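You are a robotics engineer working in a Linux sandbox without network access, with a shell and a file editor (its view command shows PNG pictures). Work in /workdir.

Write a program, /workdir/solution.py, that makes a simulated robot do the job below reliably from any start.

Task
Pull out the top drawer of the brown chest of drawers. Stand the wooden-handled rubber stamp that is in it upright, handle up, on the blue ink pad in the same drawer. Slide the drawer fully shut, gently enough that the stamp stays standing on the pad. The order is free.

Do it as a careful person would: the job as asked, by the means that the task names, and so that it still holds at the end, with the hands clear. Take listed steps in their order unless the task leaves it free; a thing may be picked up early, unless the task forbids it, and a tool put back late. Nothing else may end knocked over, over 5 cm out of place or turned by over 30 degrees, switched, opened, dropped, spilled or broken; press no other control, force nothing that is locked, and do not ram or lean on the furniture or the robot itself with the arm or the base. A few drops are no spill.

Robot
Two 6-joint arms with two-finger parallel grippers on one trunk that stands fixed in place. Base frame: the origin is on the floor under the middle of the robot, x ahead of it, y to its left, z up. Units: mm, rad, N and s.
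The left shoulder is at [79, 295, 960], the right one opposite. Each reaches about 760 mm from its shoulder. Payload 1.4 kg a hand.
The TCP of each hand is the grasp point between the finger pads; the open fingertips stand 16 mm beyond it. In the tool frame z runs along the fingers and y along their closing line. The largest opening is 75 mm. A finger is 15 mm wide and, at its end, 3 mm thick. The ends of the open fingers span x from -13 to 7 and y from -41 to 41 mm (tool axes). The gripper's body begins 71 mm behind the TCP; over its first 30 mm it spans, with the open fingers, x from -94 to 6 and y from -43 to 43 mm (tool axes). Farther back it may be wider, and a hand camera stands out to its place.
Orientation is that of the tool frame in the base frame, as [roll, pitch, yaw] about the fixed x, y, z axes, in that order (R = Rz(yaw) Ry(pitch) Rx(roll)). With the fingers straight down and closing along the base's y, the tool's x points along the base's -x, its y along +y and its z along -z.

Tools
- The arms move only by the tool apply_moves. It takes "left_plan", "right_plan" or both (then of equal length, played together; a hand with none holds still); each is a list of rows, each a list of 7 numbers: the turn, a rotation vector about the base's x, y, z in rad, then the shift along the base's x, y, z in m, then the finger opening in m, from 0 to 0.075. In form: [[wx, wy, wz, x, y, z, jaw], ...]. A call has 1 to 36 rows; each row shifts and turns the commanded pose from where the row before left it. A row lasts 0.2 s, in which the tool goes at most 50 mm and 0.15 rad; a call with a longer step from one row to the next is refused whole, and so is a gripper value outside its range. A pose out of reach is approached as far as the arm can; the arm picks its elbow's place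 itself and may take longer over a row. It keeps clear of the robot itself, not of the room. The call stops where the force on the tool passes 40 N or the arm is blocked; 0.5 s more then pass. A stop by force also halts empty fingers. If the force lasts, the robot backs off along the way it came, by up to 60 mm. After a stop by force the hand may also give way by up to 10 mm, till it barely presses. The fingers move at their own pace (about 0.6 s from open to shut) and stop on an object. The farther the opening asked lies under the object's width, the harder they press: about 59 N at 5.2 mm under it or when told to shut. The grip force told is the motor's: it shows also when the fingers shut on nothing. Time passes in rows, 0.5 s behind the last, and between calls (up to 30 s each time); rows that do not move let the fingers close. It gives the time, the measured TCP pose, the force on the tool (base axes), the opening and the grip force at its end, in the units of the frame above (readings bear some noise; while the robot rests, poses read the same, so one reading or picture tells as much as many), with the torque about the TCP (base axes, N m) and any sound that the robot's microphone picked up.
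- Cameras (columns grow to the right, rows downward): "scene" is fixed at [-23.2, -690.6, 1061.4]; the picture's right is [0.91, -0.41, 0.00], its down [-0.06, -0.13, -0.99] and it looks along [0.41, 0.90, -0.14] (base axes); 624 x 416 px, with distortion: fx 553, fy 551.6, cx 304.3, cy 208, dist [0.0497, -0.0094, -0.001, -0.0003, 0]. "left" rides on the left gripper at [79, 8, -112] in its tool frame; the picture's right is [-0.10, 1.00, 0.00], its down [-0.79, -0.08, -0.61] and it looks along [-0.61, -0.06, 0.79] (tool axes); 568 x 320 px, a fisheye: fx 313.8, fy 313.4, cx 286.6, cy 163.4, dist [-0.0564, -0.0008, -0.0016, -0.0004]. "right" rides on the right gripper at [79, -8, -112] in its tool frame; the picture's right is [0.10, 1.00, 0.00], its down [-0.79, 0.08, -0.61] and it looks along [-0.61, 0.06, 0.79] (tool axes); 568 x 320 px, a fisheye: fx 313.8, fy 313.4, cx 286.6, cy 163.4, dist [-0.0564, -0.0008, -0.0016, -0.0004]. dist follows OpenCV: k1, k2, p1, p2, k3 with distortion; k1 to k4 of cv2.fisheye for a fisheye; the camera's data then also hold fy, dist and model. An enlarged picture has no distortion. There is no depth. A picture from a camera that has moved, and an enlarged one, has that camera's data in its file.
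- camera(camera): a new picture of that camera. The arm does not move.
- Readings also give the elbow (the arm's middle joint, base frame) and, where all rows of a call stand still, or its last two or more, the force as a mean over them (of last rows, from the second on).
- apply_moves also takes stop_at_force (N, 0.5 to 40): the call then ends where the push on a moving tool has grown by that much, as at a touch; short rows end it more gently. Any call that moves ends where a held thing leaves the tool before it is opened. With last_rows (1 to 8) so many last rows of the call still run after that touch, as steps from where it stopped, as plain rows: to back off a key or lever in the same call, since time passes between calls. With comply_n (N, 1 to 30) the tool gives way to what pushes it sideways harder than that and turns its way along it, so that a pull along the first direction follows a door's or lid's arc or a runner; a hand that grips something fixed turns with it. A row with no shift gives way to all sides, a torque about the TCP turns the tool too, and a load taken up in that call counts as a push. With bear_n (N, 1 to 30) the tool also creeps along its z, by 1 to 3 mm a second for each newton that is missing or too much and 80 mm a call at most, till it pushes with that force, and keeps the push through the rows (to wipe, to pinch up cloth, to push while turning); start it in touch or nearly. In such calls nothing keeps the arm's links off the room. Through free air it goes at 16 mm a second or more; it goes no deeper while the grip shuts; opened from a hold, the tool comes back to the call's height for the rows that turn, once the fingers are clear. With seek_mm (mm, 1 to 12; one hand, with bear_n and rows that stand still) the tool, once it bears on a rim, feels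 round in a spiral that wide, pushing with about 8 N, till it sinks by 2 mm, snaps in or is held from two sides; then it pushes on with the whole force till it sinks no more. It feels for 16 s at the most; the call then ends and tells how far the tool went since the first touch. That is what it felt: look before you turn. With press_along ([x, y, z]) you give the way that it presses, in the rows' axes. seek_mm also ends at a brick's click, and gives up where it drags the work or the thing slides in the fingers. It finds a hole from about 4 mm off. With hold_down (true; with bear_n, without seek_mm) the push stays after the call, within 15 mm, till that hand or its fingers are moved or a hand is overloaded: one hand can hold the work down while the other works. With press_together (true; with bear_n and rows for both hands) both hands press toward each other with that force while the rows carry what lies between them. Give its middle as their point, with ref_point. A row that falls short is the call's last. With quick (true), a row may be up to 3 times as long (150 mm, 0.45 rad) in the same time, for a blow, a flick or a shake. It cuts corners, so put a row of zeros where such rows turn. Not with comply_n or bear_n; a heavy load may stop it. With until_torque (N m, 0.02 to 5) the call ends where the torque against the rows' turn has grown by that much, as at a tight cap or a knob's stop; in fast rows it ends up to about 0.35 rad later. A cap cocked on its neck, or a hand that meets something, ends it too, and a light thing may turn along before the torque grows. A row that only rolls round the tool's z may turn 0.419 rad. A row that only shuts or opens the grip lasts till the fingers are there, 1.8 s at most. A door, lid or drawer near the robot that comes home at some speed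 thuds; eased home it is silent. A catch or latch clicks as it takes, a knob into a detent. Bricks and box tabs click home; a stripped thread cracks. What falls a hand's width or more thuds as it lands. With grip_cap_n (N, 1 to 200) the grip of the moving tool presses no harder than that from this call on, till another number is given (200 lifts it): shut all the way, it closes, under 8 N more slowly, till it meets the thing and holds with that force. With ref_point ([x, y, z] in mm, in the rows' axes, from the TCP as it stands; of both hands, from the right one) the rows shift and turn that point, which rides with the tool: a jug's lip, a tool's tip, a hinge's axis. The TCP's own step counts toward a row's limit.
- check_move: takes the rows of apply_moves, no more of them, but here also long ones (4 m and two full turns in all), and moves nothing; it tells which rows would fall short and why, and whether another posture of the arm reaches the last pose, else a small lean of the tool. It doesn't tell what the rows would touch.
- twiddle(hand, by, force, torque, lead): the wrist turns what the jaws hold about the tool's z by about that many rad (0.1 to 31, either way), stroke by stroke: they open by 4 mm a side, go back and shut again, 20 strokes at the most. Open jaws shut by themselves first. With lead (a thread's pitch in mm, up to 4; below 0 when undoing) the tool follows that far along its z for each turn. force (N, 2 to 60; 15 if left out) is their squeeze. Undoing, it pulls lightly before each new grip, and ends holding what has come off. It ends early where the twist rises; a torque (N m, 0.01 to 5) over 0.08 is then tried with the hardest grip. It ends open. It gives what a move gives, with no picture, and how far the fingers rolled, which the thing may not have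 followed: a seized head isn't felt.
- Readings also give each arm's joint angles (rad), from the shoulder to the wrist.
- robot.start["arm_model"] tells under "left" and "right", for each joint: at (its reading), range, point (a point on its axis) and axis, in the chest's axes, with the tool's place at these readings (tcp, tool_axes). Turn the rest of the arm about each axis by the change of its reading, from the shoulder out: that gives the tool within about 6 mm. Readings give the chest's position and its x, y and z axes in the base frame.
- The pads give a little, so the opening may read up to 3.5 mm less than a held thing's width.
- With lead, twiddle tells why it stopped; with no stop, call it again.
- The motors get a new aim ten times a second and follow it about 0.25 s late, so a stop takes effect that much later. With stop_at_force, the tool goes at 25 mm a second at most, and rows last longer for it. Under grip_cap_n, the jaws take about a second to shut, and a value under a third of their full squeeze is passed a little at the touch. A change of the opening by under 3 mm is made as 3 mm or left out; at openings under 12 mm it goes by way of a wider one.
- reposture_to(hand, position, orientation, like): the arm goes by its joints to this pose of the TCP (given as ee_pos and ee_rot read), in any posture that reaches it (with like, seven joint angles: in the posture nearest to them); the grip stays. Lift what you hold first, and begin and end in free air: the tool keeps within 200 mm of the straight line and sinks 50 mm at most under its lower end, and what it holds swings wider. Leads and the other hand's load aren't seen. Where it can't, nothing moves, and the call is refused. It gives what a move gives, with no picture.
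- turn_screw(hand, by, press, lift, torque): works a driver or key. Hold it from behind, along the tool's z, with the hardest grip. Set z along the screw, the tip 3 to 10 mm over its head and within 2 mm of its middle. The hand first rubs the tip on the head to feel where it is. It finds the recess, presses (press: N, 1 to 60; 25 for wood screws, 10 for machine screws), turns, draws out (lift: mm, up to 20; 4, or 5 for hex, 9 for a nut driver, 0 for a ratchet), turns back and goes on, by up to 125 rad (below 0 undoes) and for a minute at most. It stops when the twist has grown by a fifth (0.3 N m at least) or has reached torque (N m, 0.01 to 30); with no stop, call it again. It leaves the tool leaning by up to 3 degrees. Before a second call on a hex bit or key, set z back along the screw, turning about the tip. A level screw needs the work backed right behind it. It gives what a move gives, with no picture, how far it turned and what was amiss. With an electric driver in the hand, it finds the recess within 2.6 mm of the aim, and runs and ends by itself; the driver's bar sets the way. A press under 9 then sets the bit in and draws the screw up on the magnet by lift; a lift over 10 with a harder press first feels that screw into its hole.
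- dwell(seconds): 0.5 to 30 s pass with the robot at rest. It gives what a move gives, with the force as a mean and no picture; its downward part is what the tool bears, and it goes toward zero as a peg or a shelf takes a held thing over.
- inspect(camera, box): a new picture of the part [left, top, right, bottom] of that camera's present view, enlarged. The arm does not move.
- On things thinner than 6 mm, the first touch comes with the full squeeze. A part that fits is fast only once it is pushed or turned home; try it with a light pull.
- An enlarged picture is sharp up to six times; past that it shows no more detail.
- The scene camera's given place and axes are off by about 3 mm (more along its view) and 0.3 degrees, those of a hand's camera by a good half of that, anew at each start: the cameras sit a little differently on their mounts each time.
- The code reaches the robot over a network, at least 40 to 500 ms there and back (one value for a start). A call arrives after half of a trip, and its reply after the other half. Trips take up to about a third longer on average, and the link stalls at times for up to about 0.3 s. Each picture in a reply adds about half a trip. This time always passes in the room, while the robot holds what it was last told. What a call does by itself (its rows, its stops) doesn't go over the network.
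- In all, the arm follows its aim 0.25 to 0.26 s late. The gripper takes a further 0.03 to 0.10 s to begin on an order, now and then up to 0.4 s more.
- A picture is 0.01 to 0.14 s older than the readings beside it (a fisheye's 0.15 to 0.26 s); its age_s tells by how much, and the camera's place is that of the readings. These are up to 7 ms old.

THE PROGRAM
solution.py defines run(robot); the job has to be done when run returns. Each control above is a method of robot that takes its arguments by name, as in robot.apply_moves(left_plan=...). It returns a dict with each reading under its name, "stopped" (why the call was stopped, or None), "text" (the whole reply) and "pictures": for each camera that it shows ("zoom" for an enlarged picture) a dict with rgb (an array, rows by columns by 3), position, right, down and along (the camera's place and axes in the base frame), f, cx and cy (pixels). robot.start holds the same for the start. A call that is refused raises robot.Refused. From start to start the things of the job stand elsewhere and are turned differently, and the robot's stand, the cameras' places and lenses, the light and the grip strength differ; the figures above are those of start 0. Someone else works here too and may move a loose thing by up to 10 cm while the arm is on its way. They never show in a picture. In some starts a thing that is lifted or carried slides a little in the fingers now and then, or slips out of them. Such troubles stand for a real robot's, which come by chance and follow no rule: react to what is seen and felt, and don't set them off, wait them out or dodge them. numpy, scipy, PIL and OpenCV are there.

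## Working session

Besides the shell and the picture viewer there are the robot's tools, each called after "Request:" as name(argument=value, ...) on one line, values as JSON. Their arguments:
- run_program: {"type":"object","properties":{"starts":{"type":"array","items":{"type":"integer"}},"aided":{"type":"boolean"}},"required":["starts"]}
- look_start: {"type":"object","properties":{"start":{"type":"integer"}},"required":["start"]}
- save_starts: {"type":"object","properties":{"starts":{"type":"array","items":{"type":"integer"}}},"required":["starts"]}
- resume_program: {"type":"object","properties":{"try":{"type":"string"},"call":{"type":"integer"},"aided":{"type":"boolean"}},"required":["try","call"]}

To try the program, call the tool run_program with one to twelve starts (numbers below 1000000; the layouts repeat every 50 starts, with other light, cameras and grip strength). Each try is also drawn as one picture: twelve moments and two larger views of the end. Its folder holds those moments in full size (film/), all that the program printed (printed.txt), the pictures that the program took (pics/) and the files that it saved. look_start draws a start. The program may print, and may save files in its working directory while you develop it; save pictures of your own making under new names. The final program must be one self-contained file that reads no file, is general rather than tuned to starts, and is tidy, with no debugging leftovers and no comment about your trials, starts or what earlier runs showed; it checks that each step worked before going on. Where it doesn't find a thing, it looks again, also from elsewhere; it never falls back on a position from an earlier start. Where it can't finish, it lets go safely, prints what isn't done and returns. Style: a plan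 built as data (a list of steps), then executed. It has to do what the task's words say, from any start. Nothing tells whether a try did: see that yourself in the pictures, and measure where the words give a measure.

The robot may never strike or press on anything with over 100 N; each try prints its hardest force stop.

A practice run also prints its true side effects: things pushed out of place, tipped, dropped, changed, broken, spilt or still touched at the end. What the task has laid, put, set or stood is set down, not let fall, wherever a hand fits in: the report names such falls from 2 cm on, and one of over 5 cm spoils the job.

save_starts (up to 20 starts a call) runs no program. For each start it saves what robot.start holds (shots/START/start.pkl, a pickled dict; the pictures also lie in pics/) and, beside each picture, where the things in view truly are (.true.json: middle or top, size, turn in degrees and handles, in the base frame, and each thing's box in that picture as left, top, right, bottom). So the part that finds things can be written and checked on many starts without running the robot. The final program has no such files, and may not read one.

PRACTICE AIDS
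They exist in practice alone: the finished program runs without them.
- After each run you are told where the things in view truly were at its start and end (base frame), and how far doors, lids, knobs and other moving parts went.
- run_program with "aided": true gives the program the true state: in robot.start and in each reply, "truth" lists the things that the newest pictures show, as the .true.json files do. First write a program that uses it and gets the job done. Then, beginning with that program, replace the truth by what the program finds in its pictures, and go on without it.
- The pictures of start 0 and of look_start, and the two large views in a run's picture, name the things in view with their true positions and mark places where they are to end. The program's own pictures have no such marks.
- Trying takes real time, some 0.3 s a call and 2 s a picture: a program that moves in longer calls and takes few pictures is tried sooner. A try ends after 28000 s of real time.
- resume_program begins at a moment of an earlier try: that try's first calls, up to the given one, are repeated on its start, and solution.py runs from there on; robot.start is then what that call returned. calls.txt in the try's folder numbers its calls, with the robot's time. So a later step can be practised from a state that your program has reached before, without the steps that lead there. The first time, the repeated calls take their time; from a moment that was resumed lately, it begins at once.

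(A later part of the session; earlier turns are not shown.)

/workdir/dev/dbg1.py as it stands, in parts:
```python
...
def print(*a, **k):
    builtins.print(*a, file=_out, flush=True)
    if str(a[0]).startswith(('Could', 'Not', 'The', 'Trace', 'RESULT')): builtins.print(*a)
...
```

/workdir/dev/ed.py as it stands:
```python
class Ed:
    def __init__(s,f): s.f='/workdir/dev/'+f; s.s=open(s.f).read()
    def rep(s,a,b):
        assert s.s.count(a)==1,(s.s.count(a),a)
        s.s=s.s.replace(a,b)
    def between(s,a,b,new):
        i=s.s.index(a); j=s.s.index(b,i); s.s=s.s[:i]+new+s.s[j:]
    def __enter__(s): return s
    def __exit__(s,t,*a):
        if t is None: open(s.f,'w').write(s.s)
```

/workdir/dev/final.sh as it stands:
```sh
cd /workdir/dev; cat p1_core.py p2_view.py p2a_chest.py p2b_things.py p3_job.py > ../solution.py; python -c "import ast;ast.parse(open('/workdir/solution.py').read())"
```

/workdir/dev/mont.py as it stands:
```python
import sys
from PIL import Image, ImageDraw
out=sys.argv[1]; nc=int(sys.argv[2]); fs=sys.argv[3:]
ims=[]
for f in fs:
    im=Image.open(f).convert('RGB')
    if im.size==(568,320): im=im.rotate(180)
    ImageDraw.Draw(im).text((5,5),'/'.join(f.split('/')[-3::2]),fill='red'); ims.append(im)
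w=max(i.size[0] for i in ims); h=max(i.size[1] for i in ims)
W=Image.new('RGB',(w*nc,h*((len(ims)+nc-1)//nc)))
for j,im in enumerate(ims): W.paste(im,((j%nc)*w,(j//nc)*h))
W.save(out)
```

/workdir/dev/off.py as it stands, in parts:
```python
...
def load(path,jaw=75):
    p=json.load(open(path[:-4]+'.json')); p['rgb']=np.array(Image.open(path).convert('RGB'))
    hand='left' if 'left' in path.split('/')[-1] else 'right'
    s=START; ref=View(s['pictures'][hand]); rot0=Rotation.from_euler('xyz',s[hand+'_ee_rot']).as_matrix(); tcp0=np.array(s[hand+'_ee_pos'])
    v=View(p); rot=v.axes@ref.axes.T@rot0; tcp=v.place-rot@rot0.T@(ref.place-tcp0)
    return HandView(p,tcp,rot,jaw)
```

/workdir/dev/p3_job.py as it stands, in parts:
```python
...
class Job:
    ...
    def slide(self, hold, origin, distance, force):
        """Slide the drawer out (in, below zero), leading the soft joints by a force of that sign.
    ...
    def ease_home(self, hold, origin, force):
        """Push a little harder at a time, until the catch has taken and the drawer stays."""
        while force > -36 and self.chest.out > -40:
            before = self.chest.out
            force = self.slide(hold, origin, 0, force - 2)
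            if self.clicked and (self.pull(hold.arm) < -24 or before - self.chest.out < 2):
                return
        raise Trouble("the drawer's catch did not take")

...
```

```bash
cd /workdir/dev; cat > t50.py <<'E'
import pickle,glob,numpy as np
np.set_printoptions(precision=1,suppress=True,linewidth=170)
for f in sorted(glob.glob('/workdir/runs/0[123][0-9]_start*/log.pkl')):
    L=pickle.load(open(f,'rb'))
    S=[(i,e) for i,e in enumerate(L) if 'shut_drawer' in e[0] and 'slide' in e[0] and len(e)>2 and e[2].get('hand')]
    k=[j for j,(i,e) in enumerate(S) if 'click' in str(e[1].get('heard'))]
    if not k: continue
    h=S[k[0]][1][2]['hand'][0]; yaw=S[0][1][2]['chest'][2]; d=np.array([np.cos(yaw),np.sin(yaw),0])
    T=S[k[0]-1:k[0]+3]
    u=np.array([np.dot(e[1][h+'_ee_pos'],d) for i,e in T]); F=np.array([np.dot(e[1][h+'_force'],d) for i,e in T])
    print(f.split('/')[-2],np.diff(u),F,[e[1]['heard'] for i,e in S if e[1].get('heard')], 'STOP'*any(e[1]['stopped'] for i,e in T))
E
python t50.py
```

```text
019_start0 [4.4 0.5] [-18.1 -19.7 -28.1] ['click'] 
019_start17 [4.3 0.5] [-15.6 -17.6 -25.7] ['click'] 
019_start2 [5.6] [-19.6 -25.9] ['click'] 
019_start22 [-0.4  3.3  0.5] [-19.9  -4.6 -17.7 -17.9] ['click'] STOP
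020_start25 [1.8] [-16.3 -23.6] ['click'] 
020_start28 [5.3 0.1] [-19.3 -22.2 -27.9] ['click'] 
020_start29 [3.7 0.5] [-16.4 -22.6 -25.7] ['click'] 
020_start3 [4.3 0.5] [-19.6 -23.1 -27.1] ['click'] 
020_start6 [4.3 0.5] [-18.6 -20.1 -25.6] ['click'] 
022_start1 [3.4 0.4] [-16.4 -22.2 -28.9] ['click'] 
022_start21 [5.7 0.5] [-19.2 -22.9 -28.8] ['click'] 
022_start24 [8.7 0.6] [-15.6 -17.  -28.1] ['click'] 
022_start26 [6.3 0.8] [-17.7 -20.  -25.8] ['click'] 
022_start27 [4.7 1.3] [-16.7 -16.4 -20.2] ['click'] 
022_start4 [4.5 0.4] [-18.  -18.4 -27.8] ['click'] 
023_start20 [7.6 1.2] [-16.7 -18.2 -24.6] ['click'] 
023_start8 [4.  0.5] [-16.3 -14.3 -22.1] ['click'] 
024_start50 [7.  1.4] [-18.4 -17.1 -24.6] ['click'] 
024_start52 [2.8 0.6] [-17.3 -23.9 -27.3] ['click'] 
024_start53 [5.9 1.4] [-18.4 -18.6 -24.5] ['click'] 
024_start57 [6.9 1. ] [-16.6 -16.5 -23.3] ['click'] 
024_start59 [ 1.4 -3.9] [-18.2   1.4 -19.1] ['click'] STOP
024_start67 [2.5 0.4] [-20.8 -22.7 -23.1] ['click'] 
024_start73 [4.8 1.6] [-19.9 -16.9 -25.8] ['click'] 
024_start78 [5.6 1.6] [-18.4 -18.2 -24.9] ['click'] 
025_start110 [5.5] [-19.6 -25.3] ['click'] 
025_start111 [2.6 0.3] [-17.9 -23.8 -29.5] ['click'] 
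025_start112 [6.8 1.3] [-20.8 -20.  -28.2] ['click'] 
025_start113 [4.3 0.5] [-15.1 -20.1 -23. ] ['click'] 
025_start114 [4.2 0.7] [-16.  -19.5 -24.1] ['click'] 
025_start115 [3.5] [-19.4 -24.8] ['click'] 
025_start116 [2.3 0.4] [-15.8 -21.  -27. ] ['click'] 
025_start119 [4.1 0.4] [-18.9 -22.6 -27.8] ['click'] 
025_start122 [5.3 0.3] [-17.4 -20.1 -26.8] ['click'] 
025_start125 [3.6 0.4] [-17.  -19.6 -24. ] ['click'] 
025_start128 [3.1 0.3] [-16.9 -23.8 -27.5] ['click'] 
025_start129 [5.7 0.4] [-18.7 -20.7 -25.8] ['click'] 
026_start154 [3.1] [-20.9 -25.6] ['click'] 
026_start156 [2.4] [-19.3 -25.3] ['click'] 
026_start160 [6.3] [-20.5 -26. ] ['click'] 
026_start170 [7.7 1.2] [-21.  -21.2 -28.5] ['click'] 
026_start171 [3.3 0.8] [-17.1 -23.1 -27. ] ['click'] 
026_start177 [3.5 0.5] [-17.  -22.3 -23.2] ['click'] 
027_start154 [4.5 0.5] [-18.1 -23.6 -29.5] ['click'] 
027_start177 [1.8] [-16.6 -20.1] ['click'] 
027_start201 [3.3 0.3] [-19.4 -21.8 -29.9] ['click'] 
027_start217 [2.7 0.6] [-15.5 -21.8 -25.3] ['click'] 
027_start223 [3.2 0.3] [-18.2 -23.  -27.6] ['click'] 
027_start228 [3.4] [-19.8 -28.3] ['click'] 
030_start317 [4.3 0.5] [-19.1 -21.4 -25.2] ['click'] 
030_start353 [2.3 0.6] [-19.3 -23.2 -23.8] ['click'] 
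030_start367 [4.5 0.5] [-19.  -19.3 -27.7] ['click'] 
030_start373 [6.7 1.2] [-17.3 -19.2 -27.6] ['click'] 
030_start375 [2.5] [-18.7 -26.5] ['click'] 
030_start377 [5.8 1.4] [-16.7 -18.2 -24.3] ['click'] 
030_start378 [2.8 0.5] [-16.1 -22.6 -28.1] ['click'] 
031_start304 [4.7 0.4] [-16.8 -21.8 -29.6] ['click'] 
031_start354 [1.8] [-16.7 -19.4] ['click'] 
031_start401 [5.3 0.5] [-17.4 -19.4 -26.9] ['click'] 
031_start404 [ 5.5 -4.3  2.3] [-16.5 -19.7  -1.3  -9.8] ['click'] STOP
031_start410 [4.5] [-18.7 -27.3] ['click'] 
031_start417 [3.3 0.4] [-17.4 -22.8 -25.3] ['click'] 
031_start423 [2.] [-18.5 -24.3] ['click'] 
031_start454 [4.5 0.6] [-17.4 -18.6 -26.7] ['click'] 
```

```bash
cd /workdir/dev && python - <<'E'
from ed import Ed
with Ed('p3_job.py') as e:
    e.rep("force = self.slide(hold, origin, 0, force - 2)","force = self.slide(hold, origin, 0, force - (1 if self.clicked else 2))")
E
sh final.sh; awk 'length>105' ../solution.py; grep -n 'print(\|open(\|truth' ../solution.py; sed -n '/^class Step/,$p' ../solution.py
```

```text
1598:            print(f"Could not {step.what}: {trouble}.")
1605:                print("The stamp is left as it stands, near the felt's edge.")
1608:                print("Not done:", "; ".join(step.what for step in PLAN[index - step.back:]))
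1610:    print("The stamp stands on the ink pad and the drawer is shut.")
class Step:
    """A step of the plan; after a setback the plan goes on from `back` steps before it."""
    what: str
    action: object
    tries: int
    back: int = 0


STAMP_STEPS = [
    Step("find the stamp and the ink pad", Job.survey, tries=3),
    Step("pick up the stamp", Job.take_stamp, tries=5, back=1),
    Step("stand the stamp on the pad", Job.put_stamp, tries=4, back=2),
    Step("see that the stamp stands on the pad", Job.check_stamp, tries=5, back=3),
    Step("see that its sole is within the felt", Job.check_sole, tries=4, back=3),
]
PLAN = [
    Step("find the chest of drawers", Job.locate_chest, tries=2),
    Step("pull out the top drawer", Job.open_drawer, tries=4),
    *STAMP_STEPS,
    Step("slide the drawer shut", Job.shut_drawer, tries=4),
    Step("take the hands clear", Job.withdraw, tries=2),
]


def run(robot):
    job, failures, index = Job(robot), Counter(), 0
    while index < len(PLAN):
        step = PLAN[index]
        try:
            step.action(job)
            index += 1
        except (Trouble, ValueError, IndexError, cv2.error) as trouble:
            print(f"Could not {step.what}: {trouble}.")
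            job.let_go()
            job.setbacks += 1
            failures[step] += 1
            if failures[step] < step.tries:
                index -= step.back
            elif job.stands and step in STAMP_STEPS:
                print("The stamp is left as it stands, near the felt's edge.")
                index = PLAN.index(STAMP_STEPS[-1]) + 1
            else:
                print("Not done:", "; ".join(step.what for step in PLAN[index - step.back:]))
                return
    print("The stamp stands on the ink pad and the drawer is shut.")
```

Request:
run_program(starts=[30,31,32,33,34,35], aided=false)

```text
start 30: the program ran to its end; ended at 234 s after 97 calls; force stops 0; side effects: none; picture: runs/032_start30/film.png
truly, at the start (base frame, mm): top chest drawer middle [755.0, -100.0, 810.0], slid to 0.0 (shut 0.0, open 343.0); heel strap middle [650.0, 180.0, 1015.0], turned to 0.0 degrees (shut 0.0, open 150.0); heel strap middle [650.0, 90.0, 1015.0], turned to 0.0 degrees (shut 0.0, open 150.0); right finished sandal middle [701.0, 179.0, 991.0], turned 0.0 degrees; left finished sandal middle [701.0, 91.0, 991.0], turned 0.0 degrees
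truly, at the end (base frame, mm): top chest drawer middle [755.0, -100.0, 810.0], slid to -0.0 (shut 0.0, open 343.0); size stamp middle [741.0, 33.0, 822.0], turned 161.0 degrees; ink pad middle [748.0, 67.0, 777.0], turned -11.0 degrees; heel strap middle [650.0, 180.0, 1015.0], turned to 0.0 degrees (shut 0.0, open 150.0)
truly, parts that move: top chest drawer slides from 0 (shut) to 343 (open) mm: 0 at the start, 0 to 343 on the way, -0 at the end; heel strap turns from 0 (shut) to 150 (open) degrees: 0 at the start, 0 to 0 on the way, 0 at the end; heel strap turns from 0 (shut) to 150 (open) degrees: 0 at the start, 0 to 0 on the way, 0 at the end; heel strap turns from 0 (shut) to 150 (open) degrees: 0 at the start, 0 to 0 on the way, 0 at the end; second chest drawer slides from 0 (shut) to 343 (open) mm: 0 at the start, 0 to 0 on the way, 0 at the end
The stamp stands on the ink pad and the drawer is shut.

start 31: the program ran to its end; ended at 267 s after 111 calls; force stops 0; side effects: none; picture: runs/032_start31/film.png
truly, at the start (base frame, mm): top chest drawer middle [755.0, 0.0, 810.0], slid to 0.0 (shut 0.0, open 343.0); heel strap middle [650.0, 280.0, 1015.0], turned to 0.0 degrees (shut 0.0, open 150.0); heel strap middle [650.0, 190.0, 1015.0], turned to 0.0 degrees (shut 0.0, open 150.0); right finished sandal middle [701.0, 279.0, 991.0], turned 0.0 degrees; left finished sandal middle [701.0, 191.0, 991.0], turned 0.0 degrees
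truly, at the end (base frame, mm): top chest drawer middle [755.0, 0.0, 810.0], slid to -0.0 (shut 0.0, open 343.0); size stamp middle [818.0, 218.0, 822.0], turned 50.0 degrees; ink pad middle [790.0, 241.0, 777.0], turned 50.0 degrees; heel strap middle [650.0, 280.0, 1015.0], turned to 0.0 degrees (shut 0.0, open 150.0); heel strap middle [650.0, 190.0, 1015.0], turned to 0.0 degrees (shut 0.0, open 150.0)
truly, parts that move: top chest drawer slides from 0 (shut) to 343 (open) mm: 0 at the start, 0 to 343 on the way, -0 at the end; heel strap turns from 0 (shut) to 150 (open) degrees: 0 at the start, 0 to 0 on the way, 0 at the end; heel strap turns from 0 (shut) to 150 (open) degrees: 0 at the start, 0 to 0 on the way, 0 at the end; second chest drawer slides from 0 (shut) to 343 (open) mm: 0 at the start, 0 to 0 on the way, 0 at the end; heel strap turns from 0 (shut) to 150 (open) degrees: 0 at the start, 0 to 0 on the way, 0 at the end
The stamp stands on the ink pad and the drawer is shut.

start 32: the program ran to its end; ended at 283 s after 118 calls; force stops 0; side effects: none; picture: runs/032_start32/film.png
truly, at the start (base frame, mm): top chest drawer middle [755.0, 0.0, 810.0], slid to 0.0 (shut 0.0, open 343.0); heel strap middle [650.0, 280.0, 1015.0], turned to 0.0 degrees (shut 0.0, open 150.0); heel strap middle [650.0, 190.0, 1015.0], turned to 0.0 degrees (shut 0.0, open 150.0); right finished sandal middle [701.0, 279.0, 991.0], turned 0.0 degrees; left finished sandal middle [701.0, 191.0, 991.0], turned 0.0 degrees; index card middle [720.0, -80.0, 951.0], turned -90.0 degrees
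truly, at the end (base frame, mm): top chest drawer middle [755.0, 0.0, 810.0], slid to -0.0 (shut 0.0, open 343.0); size stamp middle [828.0, 179.0, 822.0], turned -103.0 degrees; ink pad middle [793.0, 179.0, 777.0], turned 87.0 degrees; heel strap middle [650.0, 280.0, 1015.0], turned to 0.0 degrees (shut 0.0, open 150.0); heel strap middle [650.0, 190.0, 1015.0], turned to 0.0 degrees (shut 0.0, open 150.0)
truly, parts that move: top chest drawer slides from 0 (shut) to 343 (open) mm: 0 at the start, 0 to 343 on the way, -0 at the end; heel strap turns from 0 (shut) to 150 (open) degrees: 0 at the start, 0 to 0 on the way, 0 at the end; heel strap turns from 0 (shut) to 150 (open) degrees: 0 at the start, 0 to 0 on the way, 0 at the end; second chest drawer slides from 0 (shut) to 343 (open) mm: 0 at the start, 0 to 0 on the way, 0 at the end; heel strap turns from 0 (shut) to 150 (open) degrees: 0 at the start, 0 to 0 on the way, 0 at the end
The stamp stands on the ink pad and the drawer is shut.

start 33: the program ran to its end; ended at 358 s after 145 calls; force stops 1, the hardest at 40 N; side effects: none; picture: runs/032_start33/film.png
truly, at the start (base frame, mm): top chest drawer middle [710.0, -215.0, 810.0], slid to 0.0 (shut 0.0, open 343.0); marker pen middle [467.0, -354.0, 959.0], turned -125.0 degrees; index card middle [629.0, -247.0, 951.0], turned -135.0 degrees; kitchen scale tare button middle [494.0, -473.0, 969.0], slid to -0.0 (shut 0.0, open 2.0); kitchen scale middle [594.0, -495.0, 959.0], turned -135.0 degrees
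truly, at the end (base frame, mm): top chest drawer middle [710.0, -215.0, 810.0], slid to -0.0 (shut 0.0, open 343.0); size stamp middle [805.0, -260.0, 822.0], turned 92.0 degrees; ink pad middle [855.0, -260.0, 777.0], turned -78.0 degrees; marker pen middle [467.0, -354.0, 959.0], turned -125.0 degrees; kitchen scale tare button middle [494.0, -473.0, 969.0], slid to -0.0 (shut 0.0, open 2.0); bundle of vamps middle [223.0, -676.0, 964.0], turned -45.0 degrees; index card middle [629.0, -247.0, 951.0], turned -135.0 degrees; tape measure middle [539.0, -398.0, 803.0], turned -115.0 degrees; kitchen scale middle [594.0, -495.0, 959.0], turned -135.0 degrees
truly, parts that move: top chest drawer slides from 0 (shut) to 343 (open) mm: 0 at the start, 0 to 222.2 on the way, -0 at the end; kitchen scale tare button slides from 0 (shut) to 2 (open) mm: -0 at the start, -0 to -0 on the way, -0 at the end; heel strap turns from 0 (shut) to 150 (open) degrees: 0 at the start, 0 to 0 on the way, 0 at the end; heel strap turns from 0 (shut) to 150 (open) degrees: 0 at the start, 0 to 0 on the way, 0 at the end; second chest drawer slides from 0 (shut) to 343 (open) mm: 0 at the start, 0 to 0 on the way, 0 at the end; heel strap turns from 0 (shut) to 150 (open) degrees: 0 at the start, 0 to 0 on the way, 0 at the end
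Could not pick up the stamp: the stamp is not where it was.
Could not pick up the stamp: the stamp is not where it was.
Could not pick up the stamp: no hand can take the stamp to the pad.
Could not see that its sole is within the felt: the stamp is too near the felt's edge.
Could not slide the drawer shut: the left arm was stopped (stopped in row 7 (left hand): the force on the tool passed its limit at 40 N (the readings are from after the stop); the commanded pose is now the measured one).
The stamp stands on the ink pad and the drawer is shut.

start 34: the program ran to its end; ended at 261 s after 107 calls; force stops 0; side effects: none; picture: runs/032_start34/film.png
truly, at the start (base frame, mm): top chest drawer middle [805.0, -50.0, 810.0], slid to 0.0 (shut 0.0, open 343.0); heel strap middle [700.0, 230.0, 1015.0], turned to 0.0 degrees (shut 0.0, open 150.0); heel strap middle [700.0, 140.0, 1015.0], turned to 0.0 degrees (shut 0.0, open 150.0); right finished sandal middle [751.0, 229.0, 991.0], turned 0.0 degrees; left finished sandal middle [751.0, 141.0, 991.0], turned 0.0 degrees
truly, at the end (base frame, mm): top chest drawer middle [805.0, -50.0, 810.0], slid to -0.0 (shut 0.0, open 343.0); size stamp middle [757.0, 228.0, 822.0], turned -165.0 degrees; ink pad middle [775.0, 200.0, 777.0], turned -145.0 degrees
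truly, parts that move: top chest drawer slides from 0 (shut) to 343 (open) mm: 0 at the start, 0 to 343 on the way, -0 at the end; heel strap turns from 0 (shut) to 150 (open) degrees: 0 at the start, 0 to 0 on the way, 0 at the end; heel strap turns from 0 (shut) to 150 (open) degrees: 0 at the start, 0 to 0 on the way, 0 at the end; heel strap turns from 0 (shut) to 150 (open) degrees: 0 at the start, 0 to 0 on the way, 0 at the end; second chest drawer slides from 0 (shut) to 343 (open) mm: 0 at the start, 0 to 0 on the way, 0 at the end
The stamp stands on the ink pad and the drawer is shut.

start 35: the program ran to its end; ended at 226 s after 98 calls; force stops 0; side effects: none; picture: runs/032_start35/film.png
truly, at the start (base frame, mm): top chest drawer middle [755.0, -100.0, 810.0], slid to 0.0 (shut 0.0, open 343.0); heel strap middle [650.0, 180.0, 1015.0], turned to 0.0 degrees (shut 0.0, open 150.0); heel strap middle [650.0, 90.0, 1015.0], turned to 0.0 degrees (shut 0.0, open 150.0); index card middle [720.0, -180.0, 951.0], turned -90.0 degrees; marker pen middle [680.0, -370.0, 959.0], turned -80.0 degrees; right finished sandal middle [701.0, 179.0, 991.0], turned 0.0 degrees; left finished sandal middle [701.0, 91.0, 991.0], turned 0.0 degrees
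truly, at the end (base frame, mm): top chest drawer middle [755.0, -100.0, 810.0], slid to -0.0 (shut 0.0, open 343.0); heel strap middle [650.0, 180.0, 1015.0], turned to 0.0 degrees (shut 0.0, open 150.0)
truly, parts that move: top chest drawer slides from 0 (shut) to 343 (open) mm: 0 at the start, 0 to 339.2 on the way, -0 at the end; heel strap turns from 0 (shut) to 150 (open) degrees: 0 at the start, 0 to 0 on the way, 0 at the end; heel strap turns from 0 (shut) to 150 (open) degrees: 0 at the start, 0 to 0 on the way, 0 at the end; heel strap turns from 0 (shut) to 150 (open) degrees: 0 at the start, 0 to 0 on the way, 0 at the end; second chest drawer slides from 0 (shut) to 343 (open) mm: 0 at the start, 0 to 0 on the way, 0 at the end; kitchen scale tare button slides from 0 (shut) to 2 (open) mm: -0 at the start, -0 to -0 on the way, -0 at the end
The stamp stands on the ink pad and the drawer is shut.
```

View /workdir/runs/032_start33/film.png

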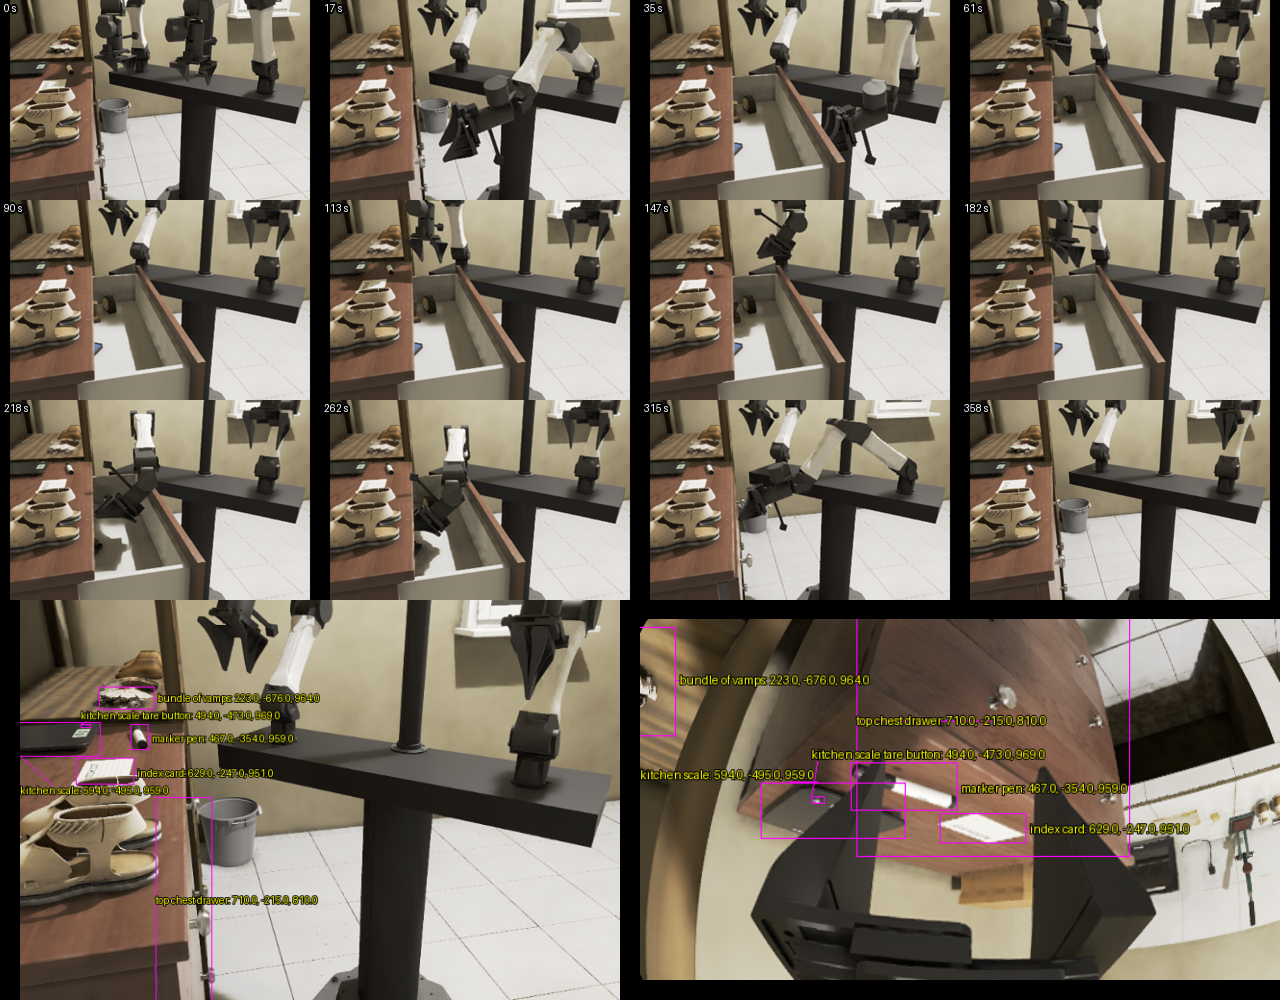

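```bash
cd /workdir; P=runs/032_start33/pics; ls $P | grep png | tr '\n' ' '; python dev/mont.py /tmp/m.png 3 $(ls $P/*.png | sed -n 10,27p); python dev/mont.py /tmp/m2.png 3 $(for s in 30 31 32 33 34 35; do ls runs/032_start$s/pics/*.png | tail -1; done)
```

```text
000_left.png 000_right.png 000_scene.png 004_scene.png 005_left.png 006_right.png 010_left.png 027_right.png 030_right.png 032_right.png 035_right.png 038_right.png 041_right.png 049_right.png 052_right.png 055_right.png 058_right.png 061_right.png 064_right.png 072_right.png 075_right.png 077_right.png 080_right.png 083_right.png 086_right.png 088_right.png 091_right.png 094_right.png 098_right.png 101_right.png 104_right.png 116_right.png 120_right.png 124_right.png 127_right.png 129_right.png 143_left.png 
```

View /tmp/m.png

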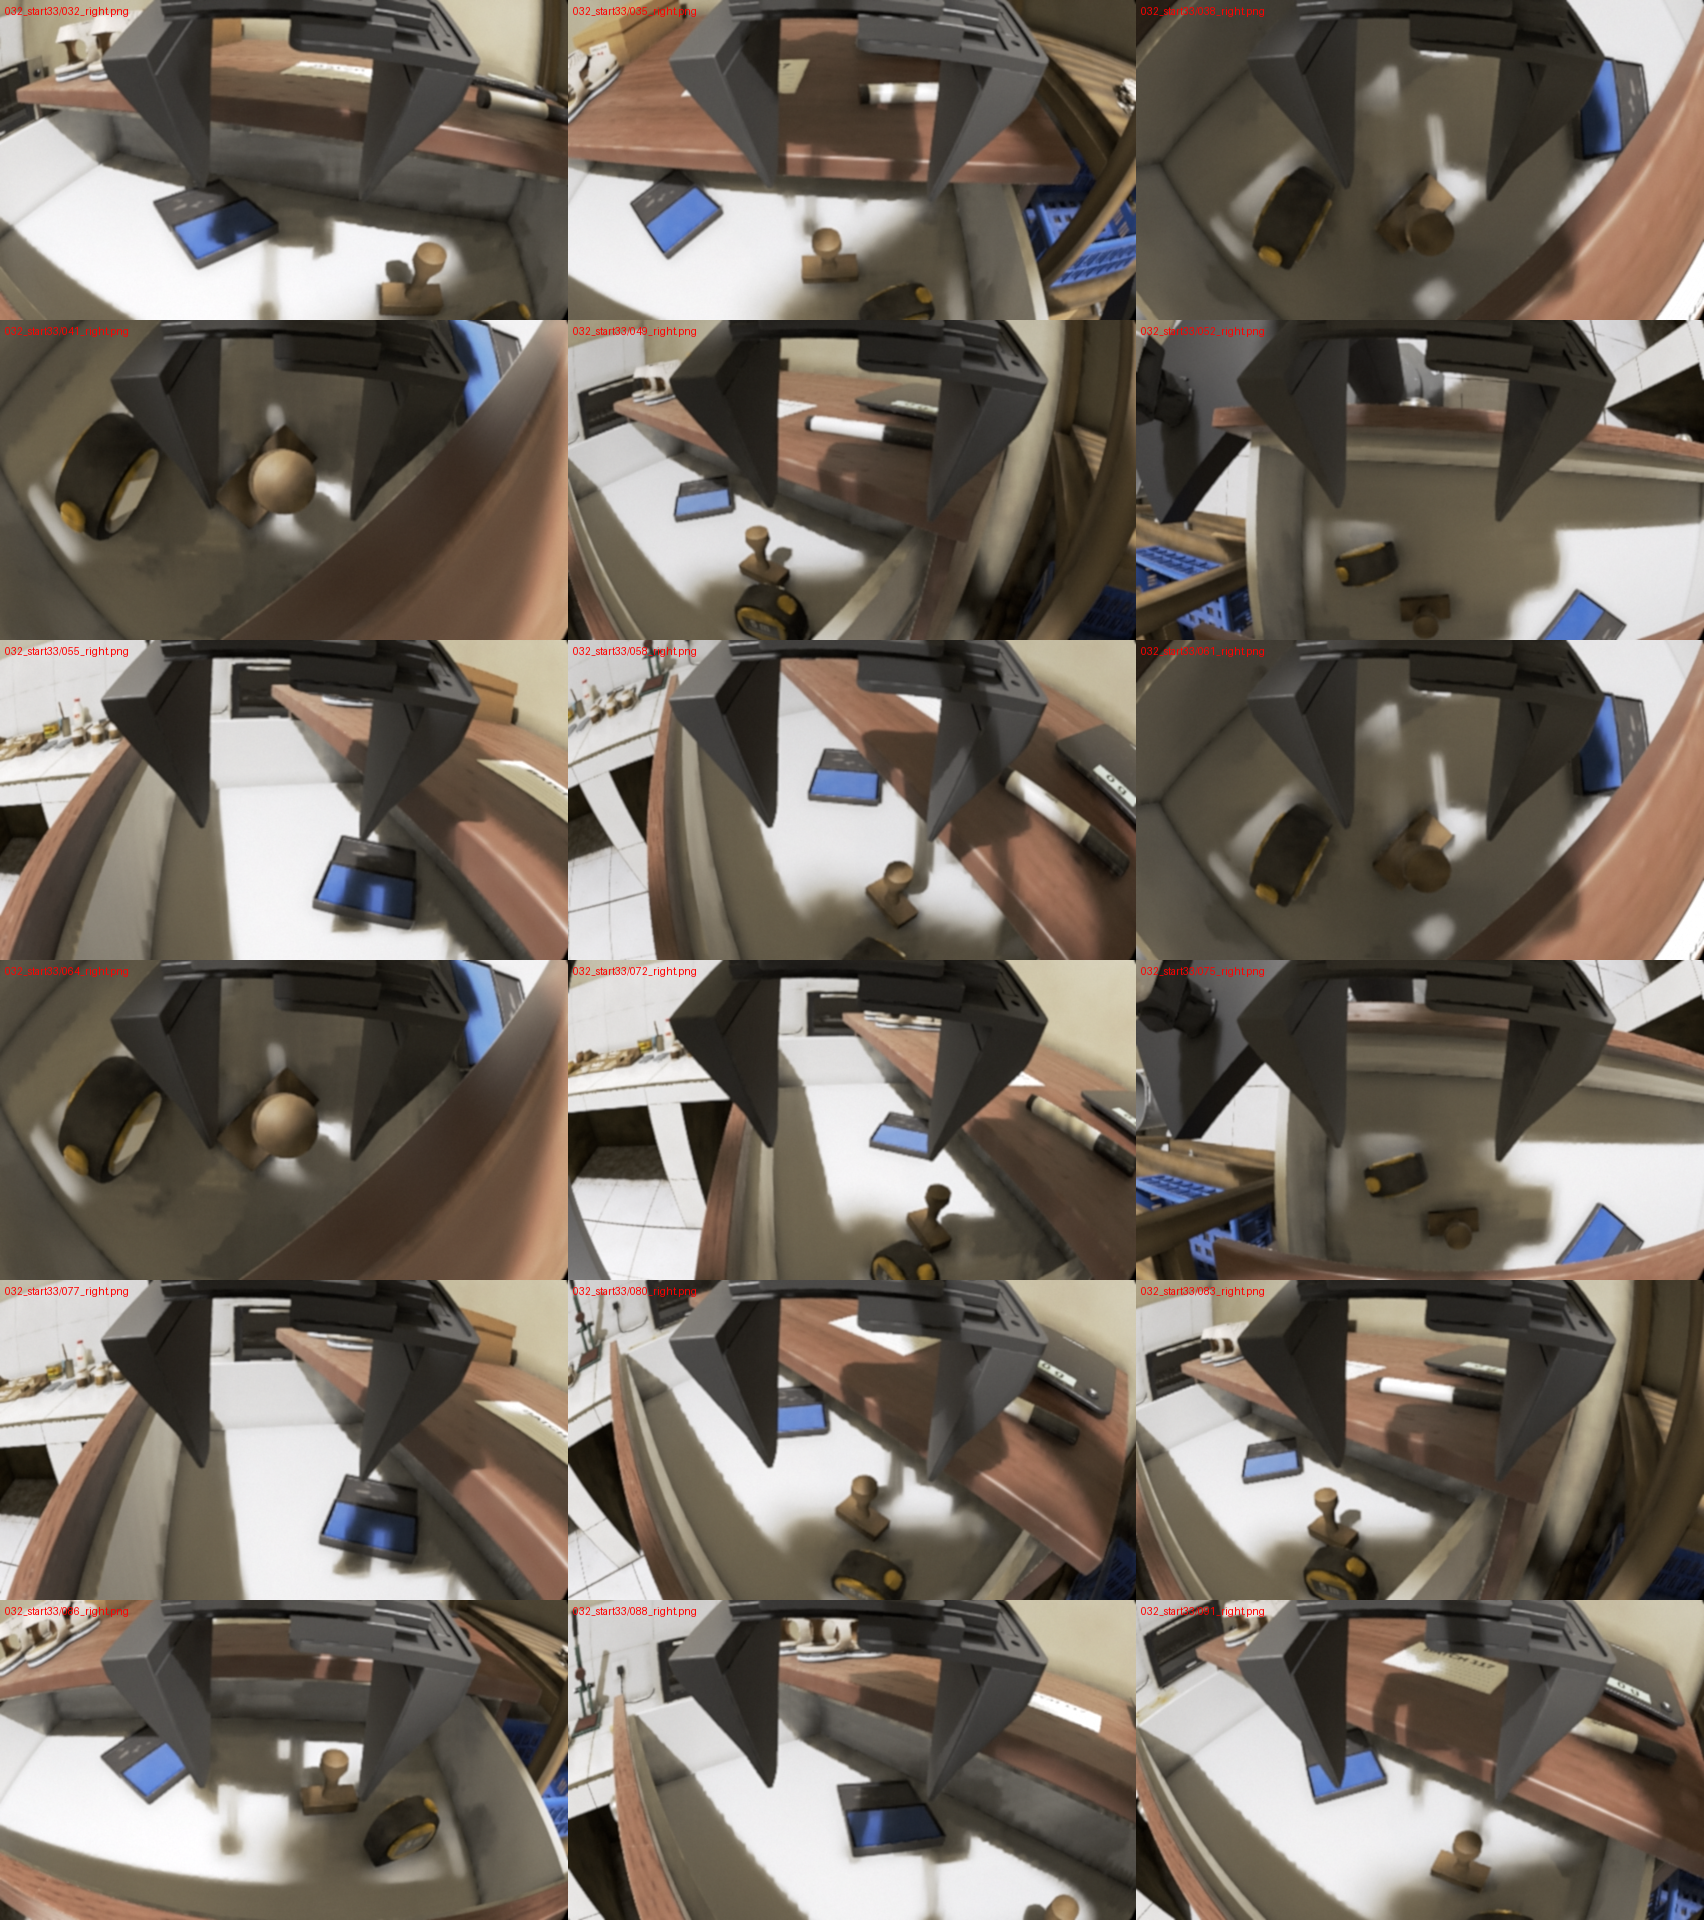

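View /tmp/m2.png

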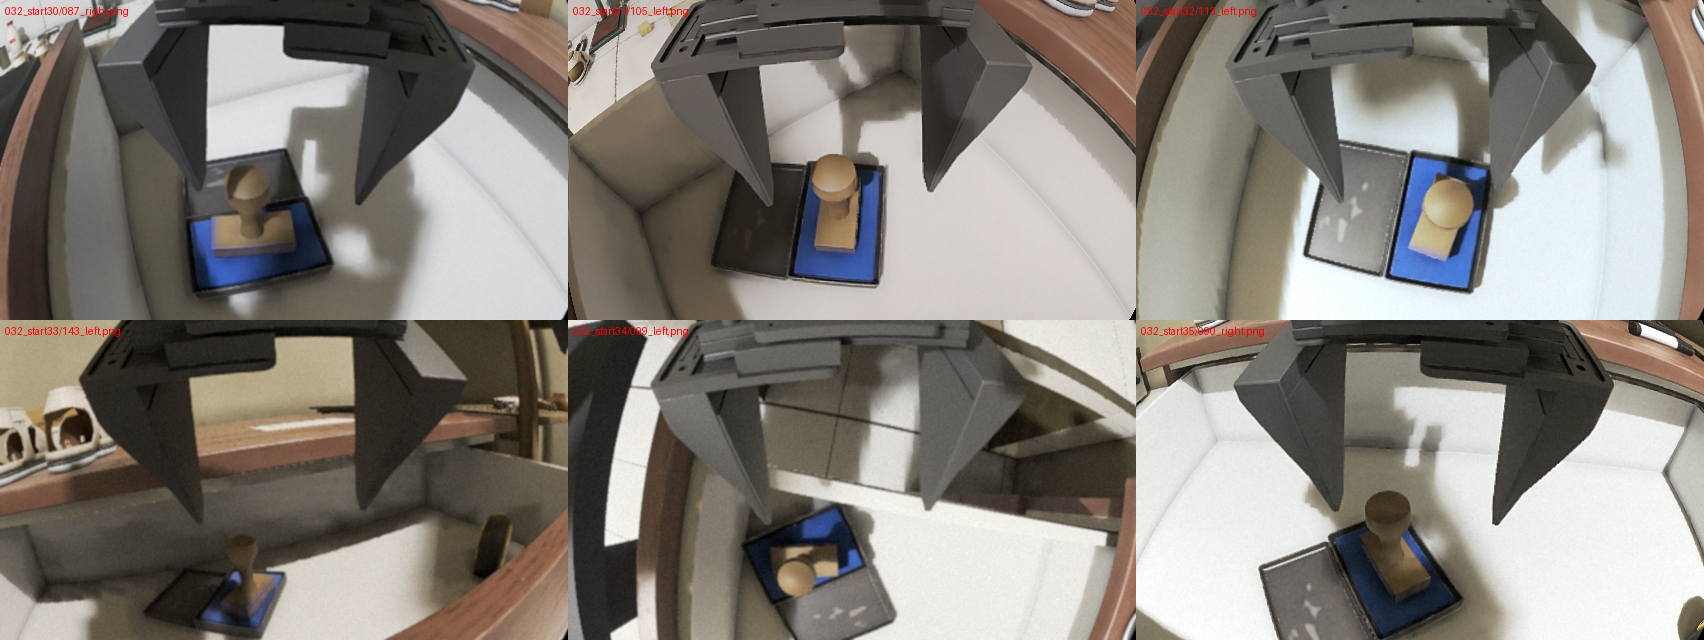

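```bash
cd /workdir; ls; ls runs | tail -12; wc -l dev/*.py solution.py; cat dev/final.sh
```

```text
dev
pics
runs
shots
solution.py
start0
031_start401
031_start404
031_start410
031_start417
031_start423
031_start454
032_start30
032_start31
032_start32
032_start33
032_start34
032_start35
    96 dev/base.py
    31 dev/camlib.py
    21 dev/data.py
    24 dev/dbg0.py
    53 dev/dbg1.py
    25 dev/e1.py
    59 dev/e2.py
    33 dev/e3.py
    81 dev/e4.py
    59 dev/e5.py
    26 dev/e6.py
    26 dev/e7.py
    10 dev/ed.py
    35 dev/kin.py
    20 dev/knob.py
    20 dev/lay.py
     6 dev/lib.py
    12 dev/mont.py
    10 dev/off.py
   373 dev/old2_p3.py
   372 dev/old3_p1.py
   604 dev/old3_p3.py
   358 dev/old_p1.py
   227 dev/old_p2b.py
   242 dev/old_p3.py
   406 dev/p1_core.py
    92 dev/p2_view.py
    95 dev/p2a_chest.py
    37 dev/p2b_stub.py
   326 dev/p2b_things.py
   287 dev/p2b_try.py
   691 dev/p3_job.py
    19 dev/plan.py
     4 dev/quiet.py
    16 dev/t1.py
    17 dev/t10.py
     7 dev/t11.py
    27 dev/t12.py
    13 dev/t13.py
    10 dev/t14.py
    16 dev/t15.py
     9 dev/t16.py
    30 dev/t17.py
    10 dev/t18.py
    20 dev/t19.py
    22 dev/t2.py
    22 dev/t20.py
    12 dev/t21.py
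    26 dev/t22.py
    22 dev/t23.py
    15 dev/t24.py
    20 dev/t25.py
    14 dev/t26.py
    34 dev/t27.py
    15 dev/t28.py
     5 dev/t29.py
    24 dev/t3.py
    10 dev/t30.py
     8 dev/t31.py
     7 dev/t32.py
    16 dev/t33.py
    11 dev/t34.py
    10 dev/t35.py
     8 dev/t36.py
    11 dev/t37.py
    14 dev/t38.py
    15 dev/t39.py
    23 dev/t4.py
    28 dev/t40.py
    11 dev/t41.py
    16 dev/t42.py
     8 dev/t43.py
     5 dev/t44.py
    10 dev/t45.py
    18 dev/t46.py
    22 dev/t47.py
     8 dev/t48.py
    12 dev/t49.py
    11 dev/t5.py
    11 dev/t50.py
    21 dev/t6.py
    36 dev/t7.py
    19 dev/t8.py
    19 dev/t9.py
    14 dev/x1.py
    33 dev/x2.py
    56 dev/x3.py
    14 dev/x4.py
    29 dev/x5.py
    19 dev/x6.py
    14 dev/x7.py
    16 dev/x8.py
  1610 solution.py
  7379 total
cd /workdir/dev; cat p1_core.py p2_view.py p2a_chest.py p2b_things.py p3_job.py > ../solution.py; python -c "import ast;ast.parse(open('/workdir/solution.py').read())"
```

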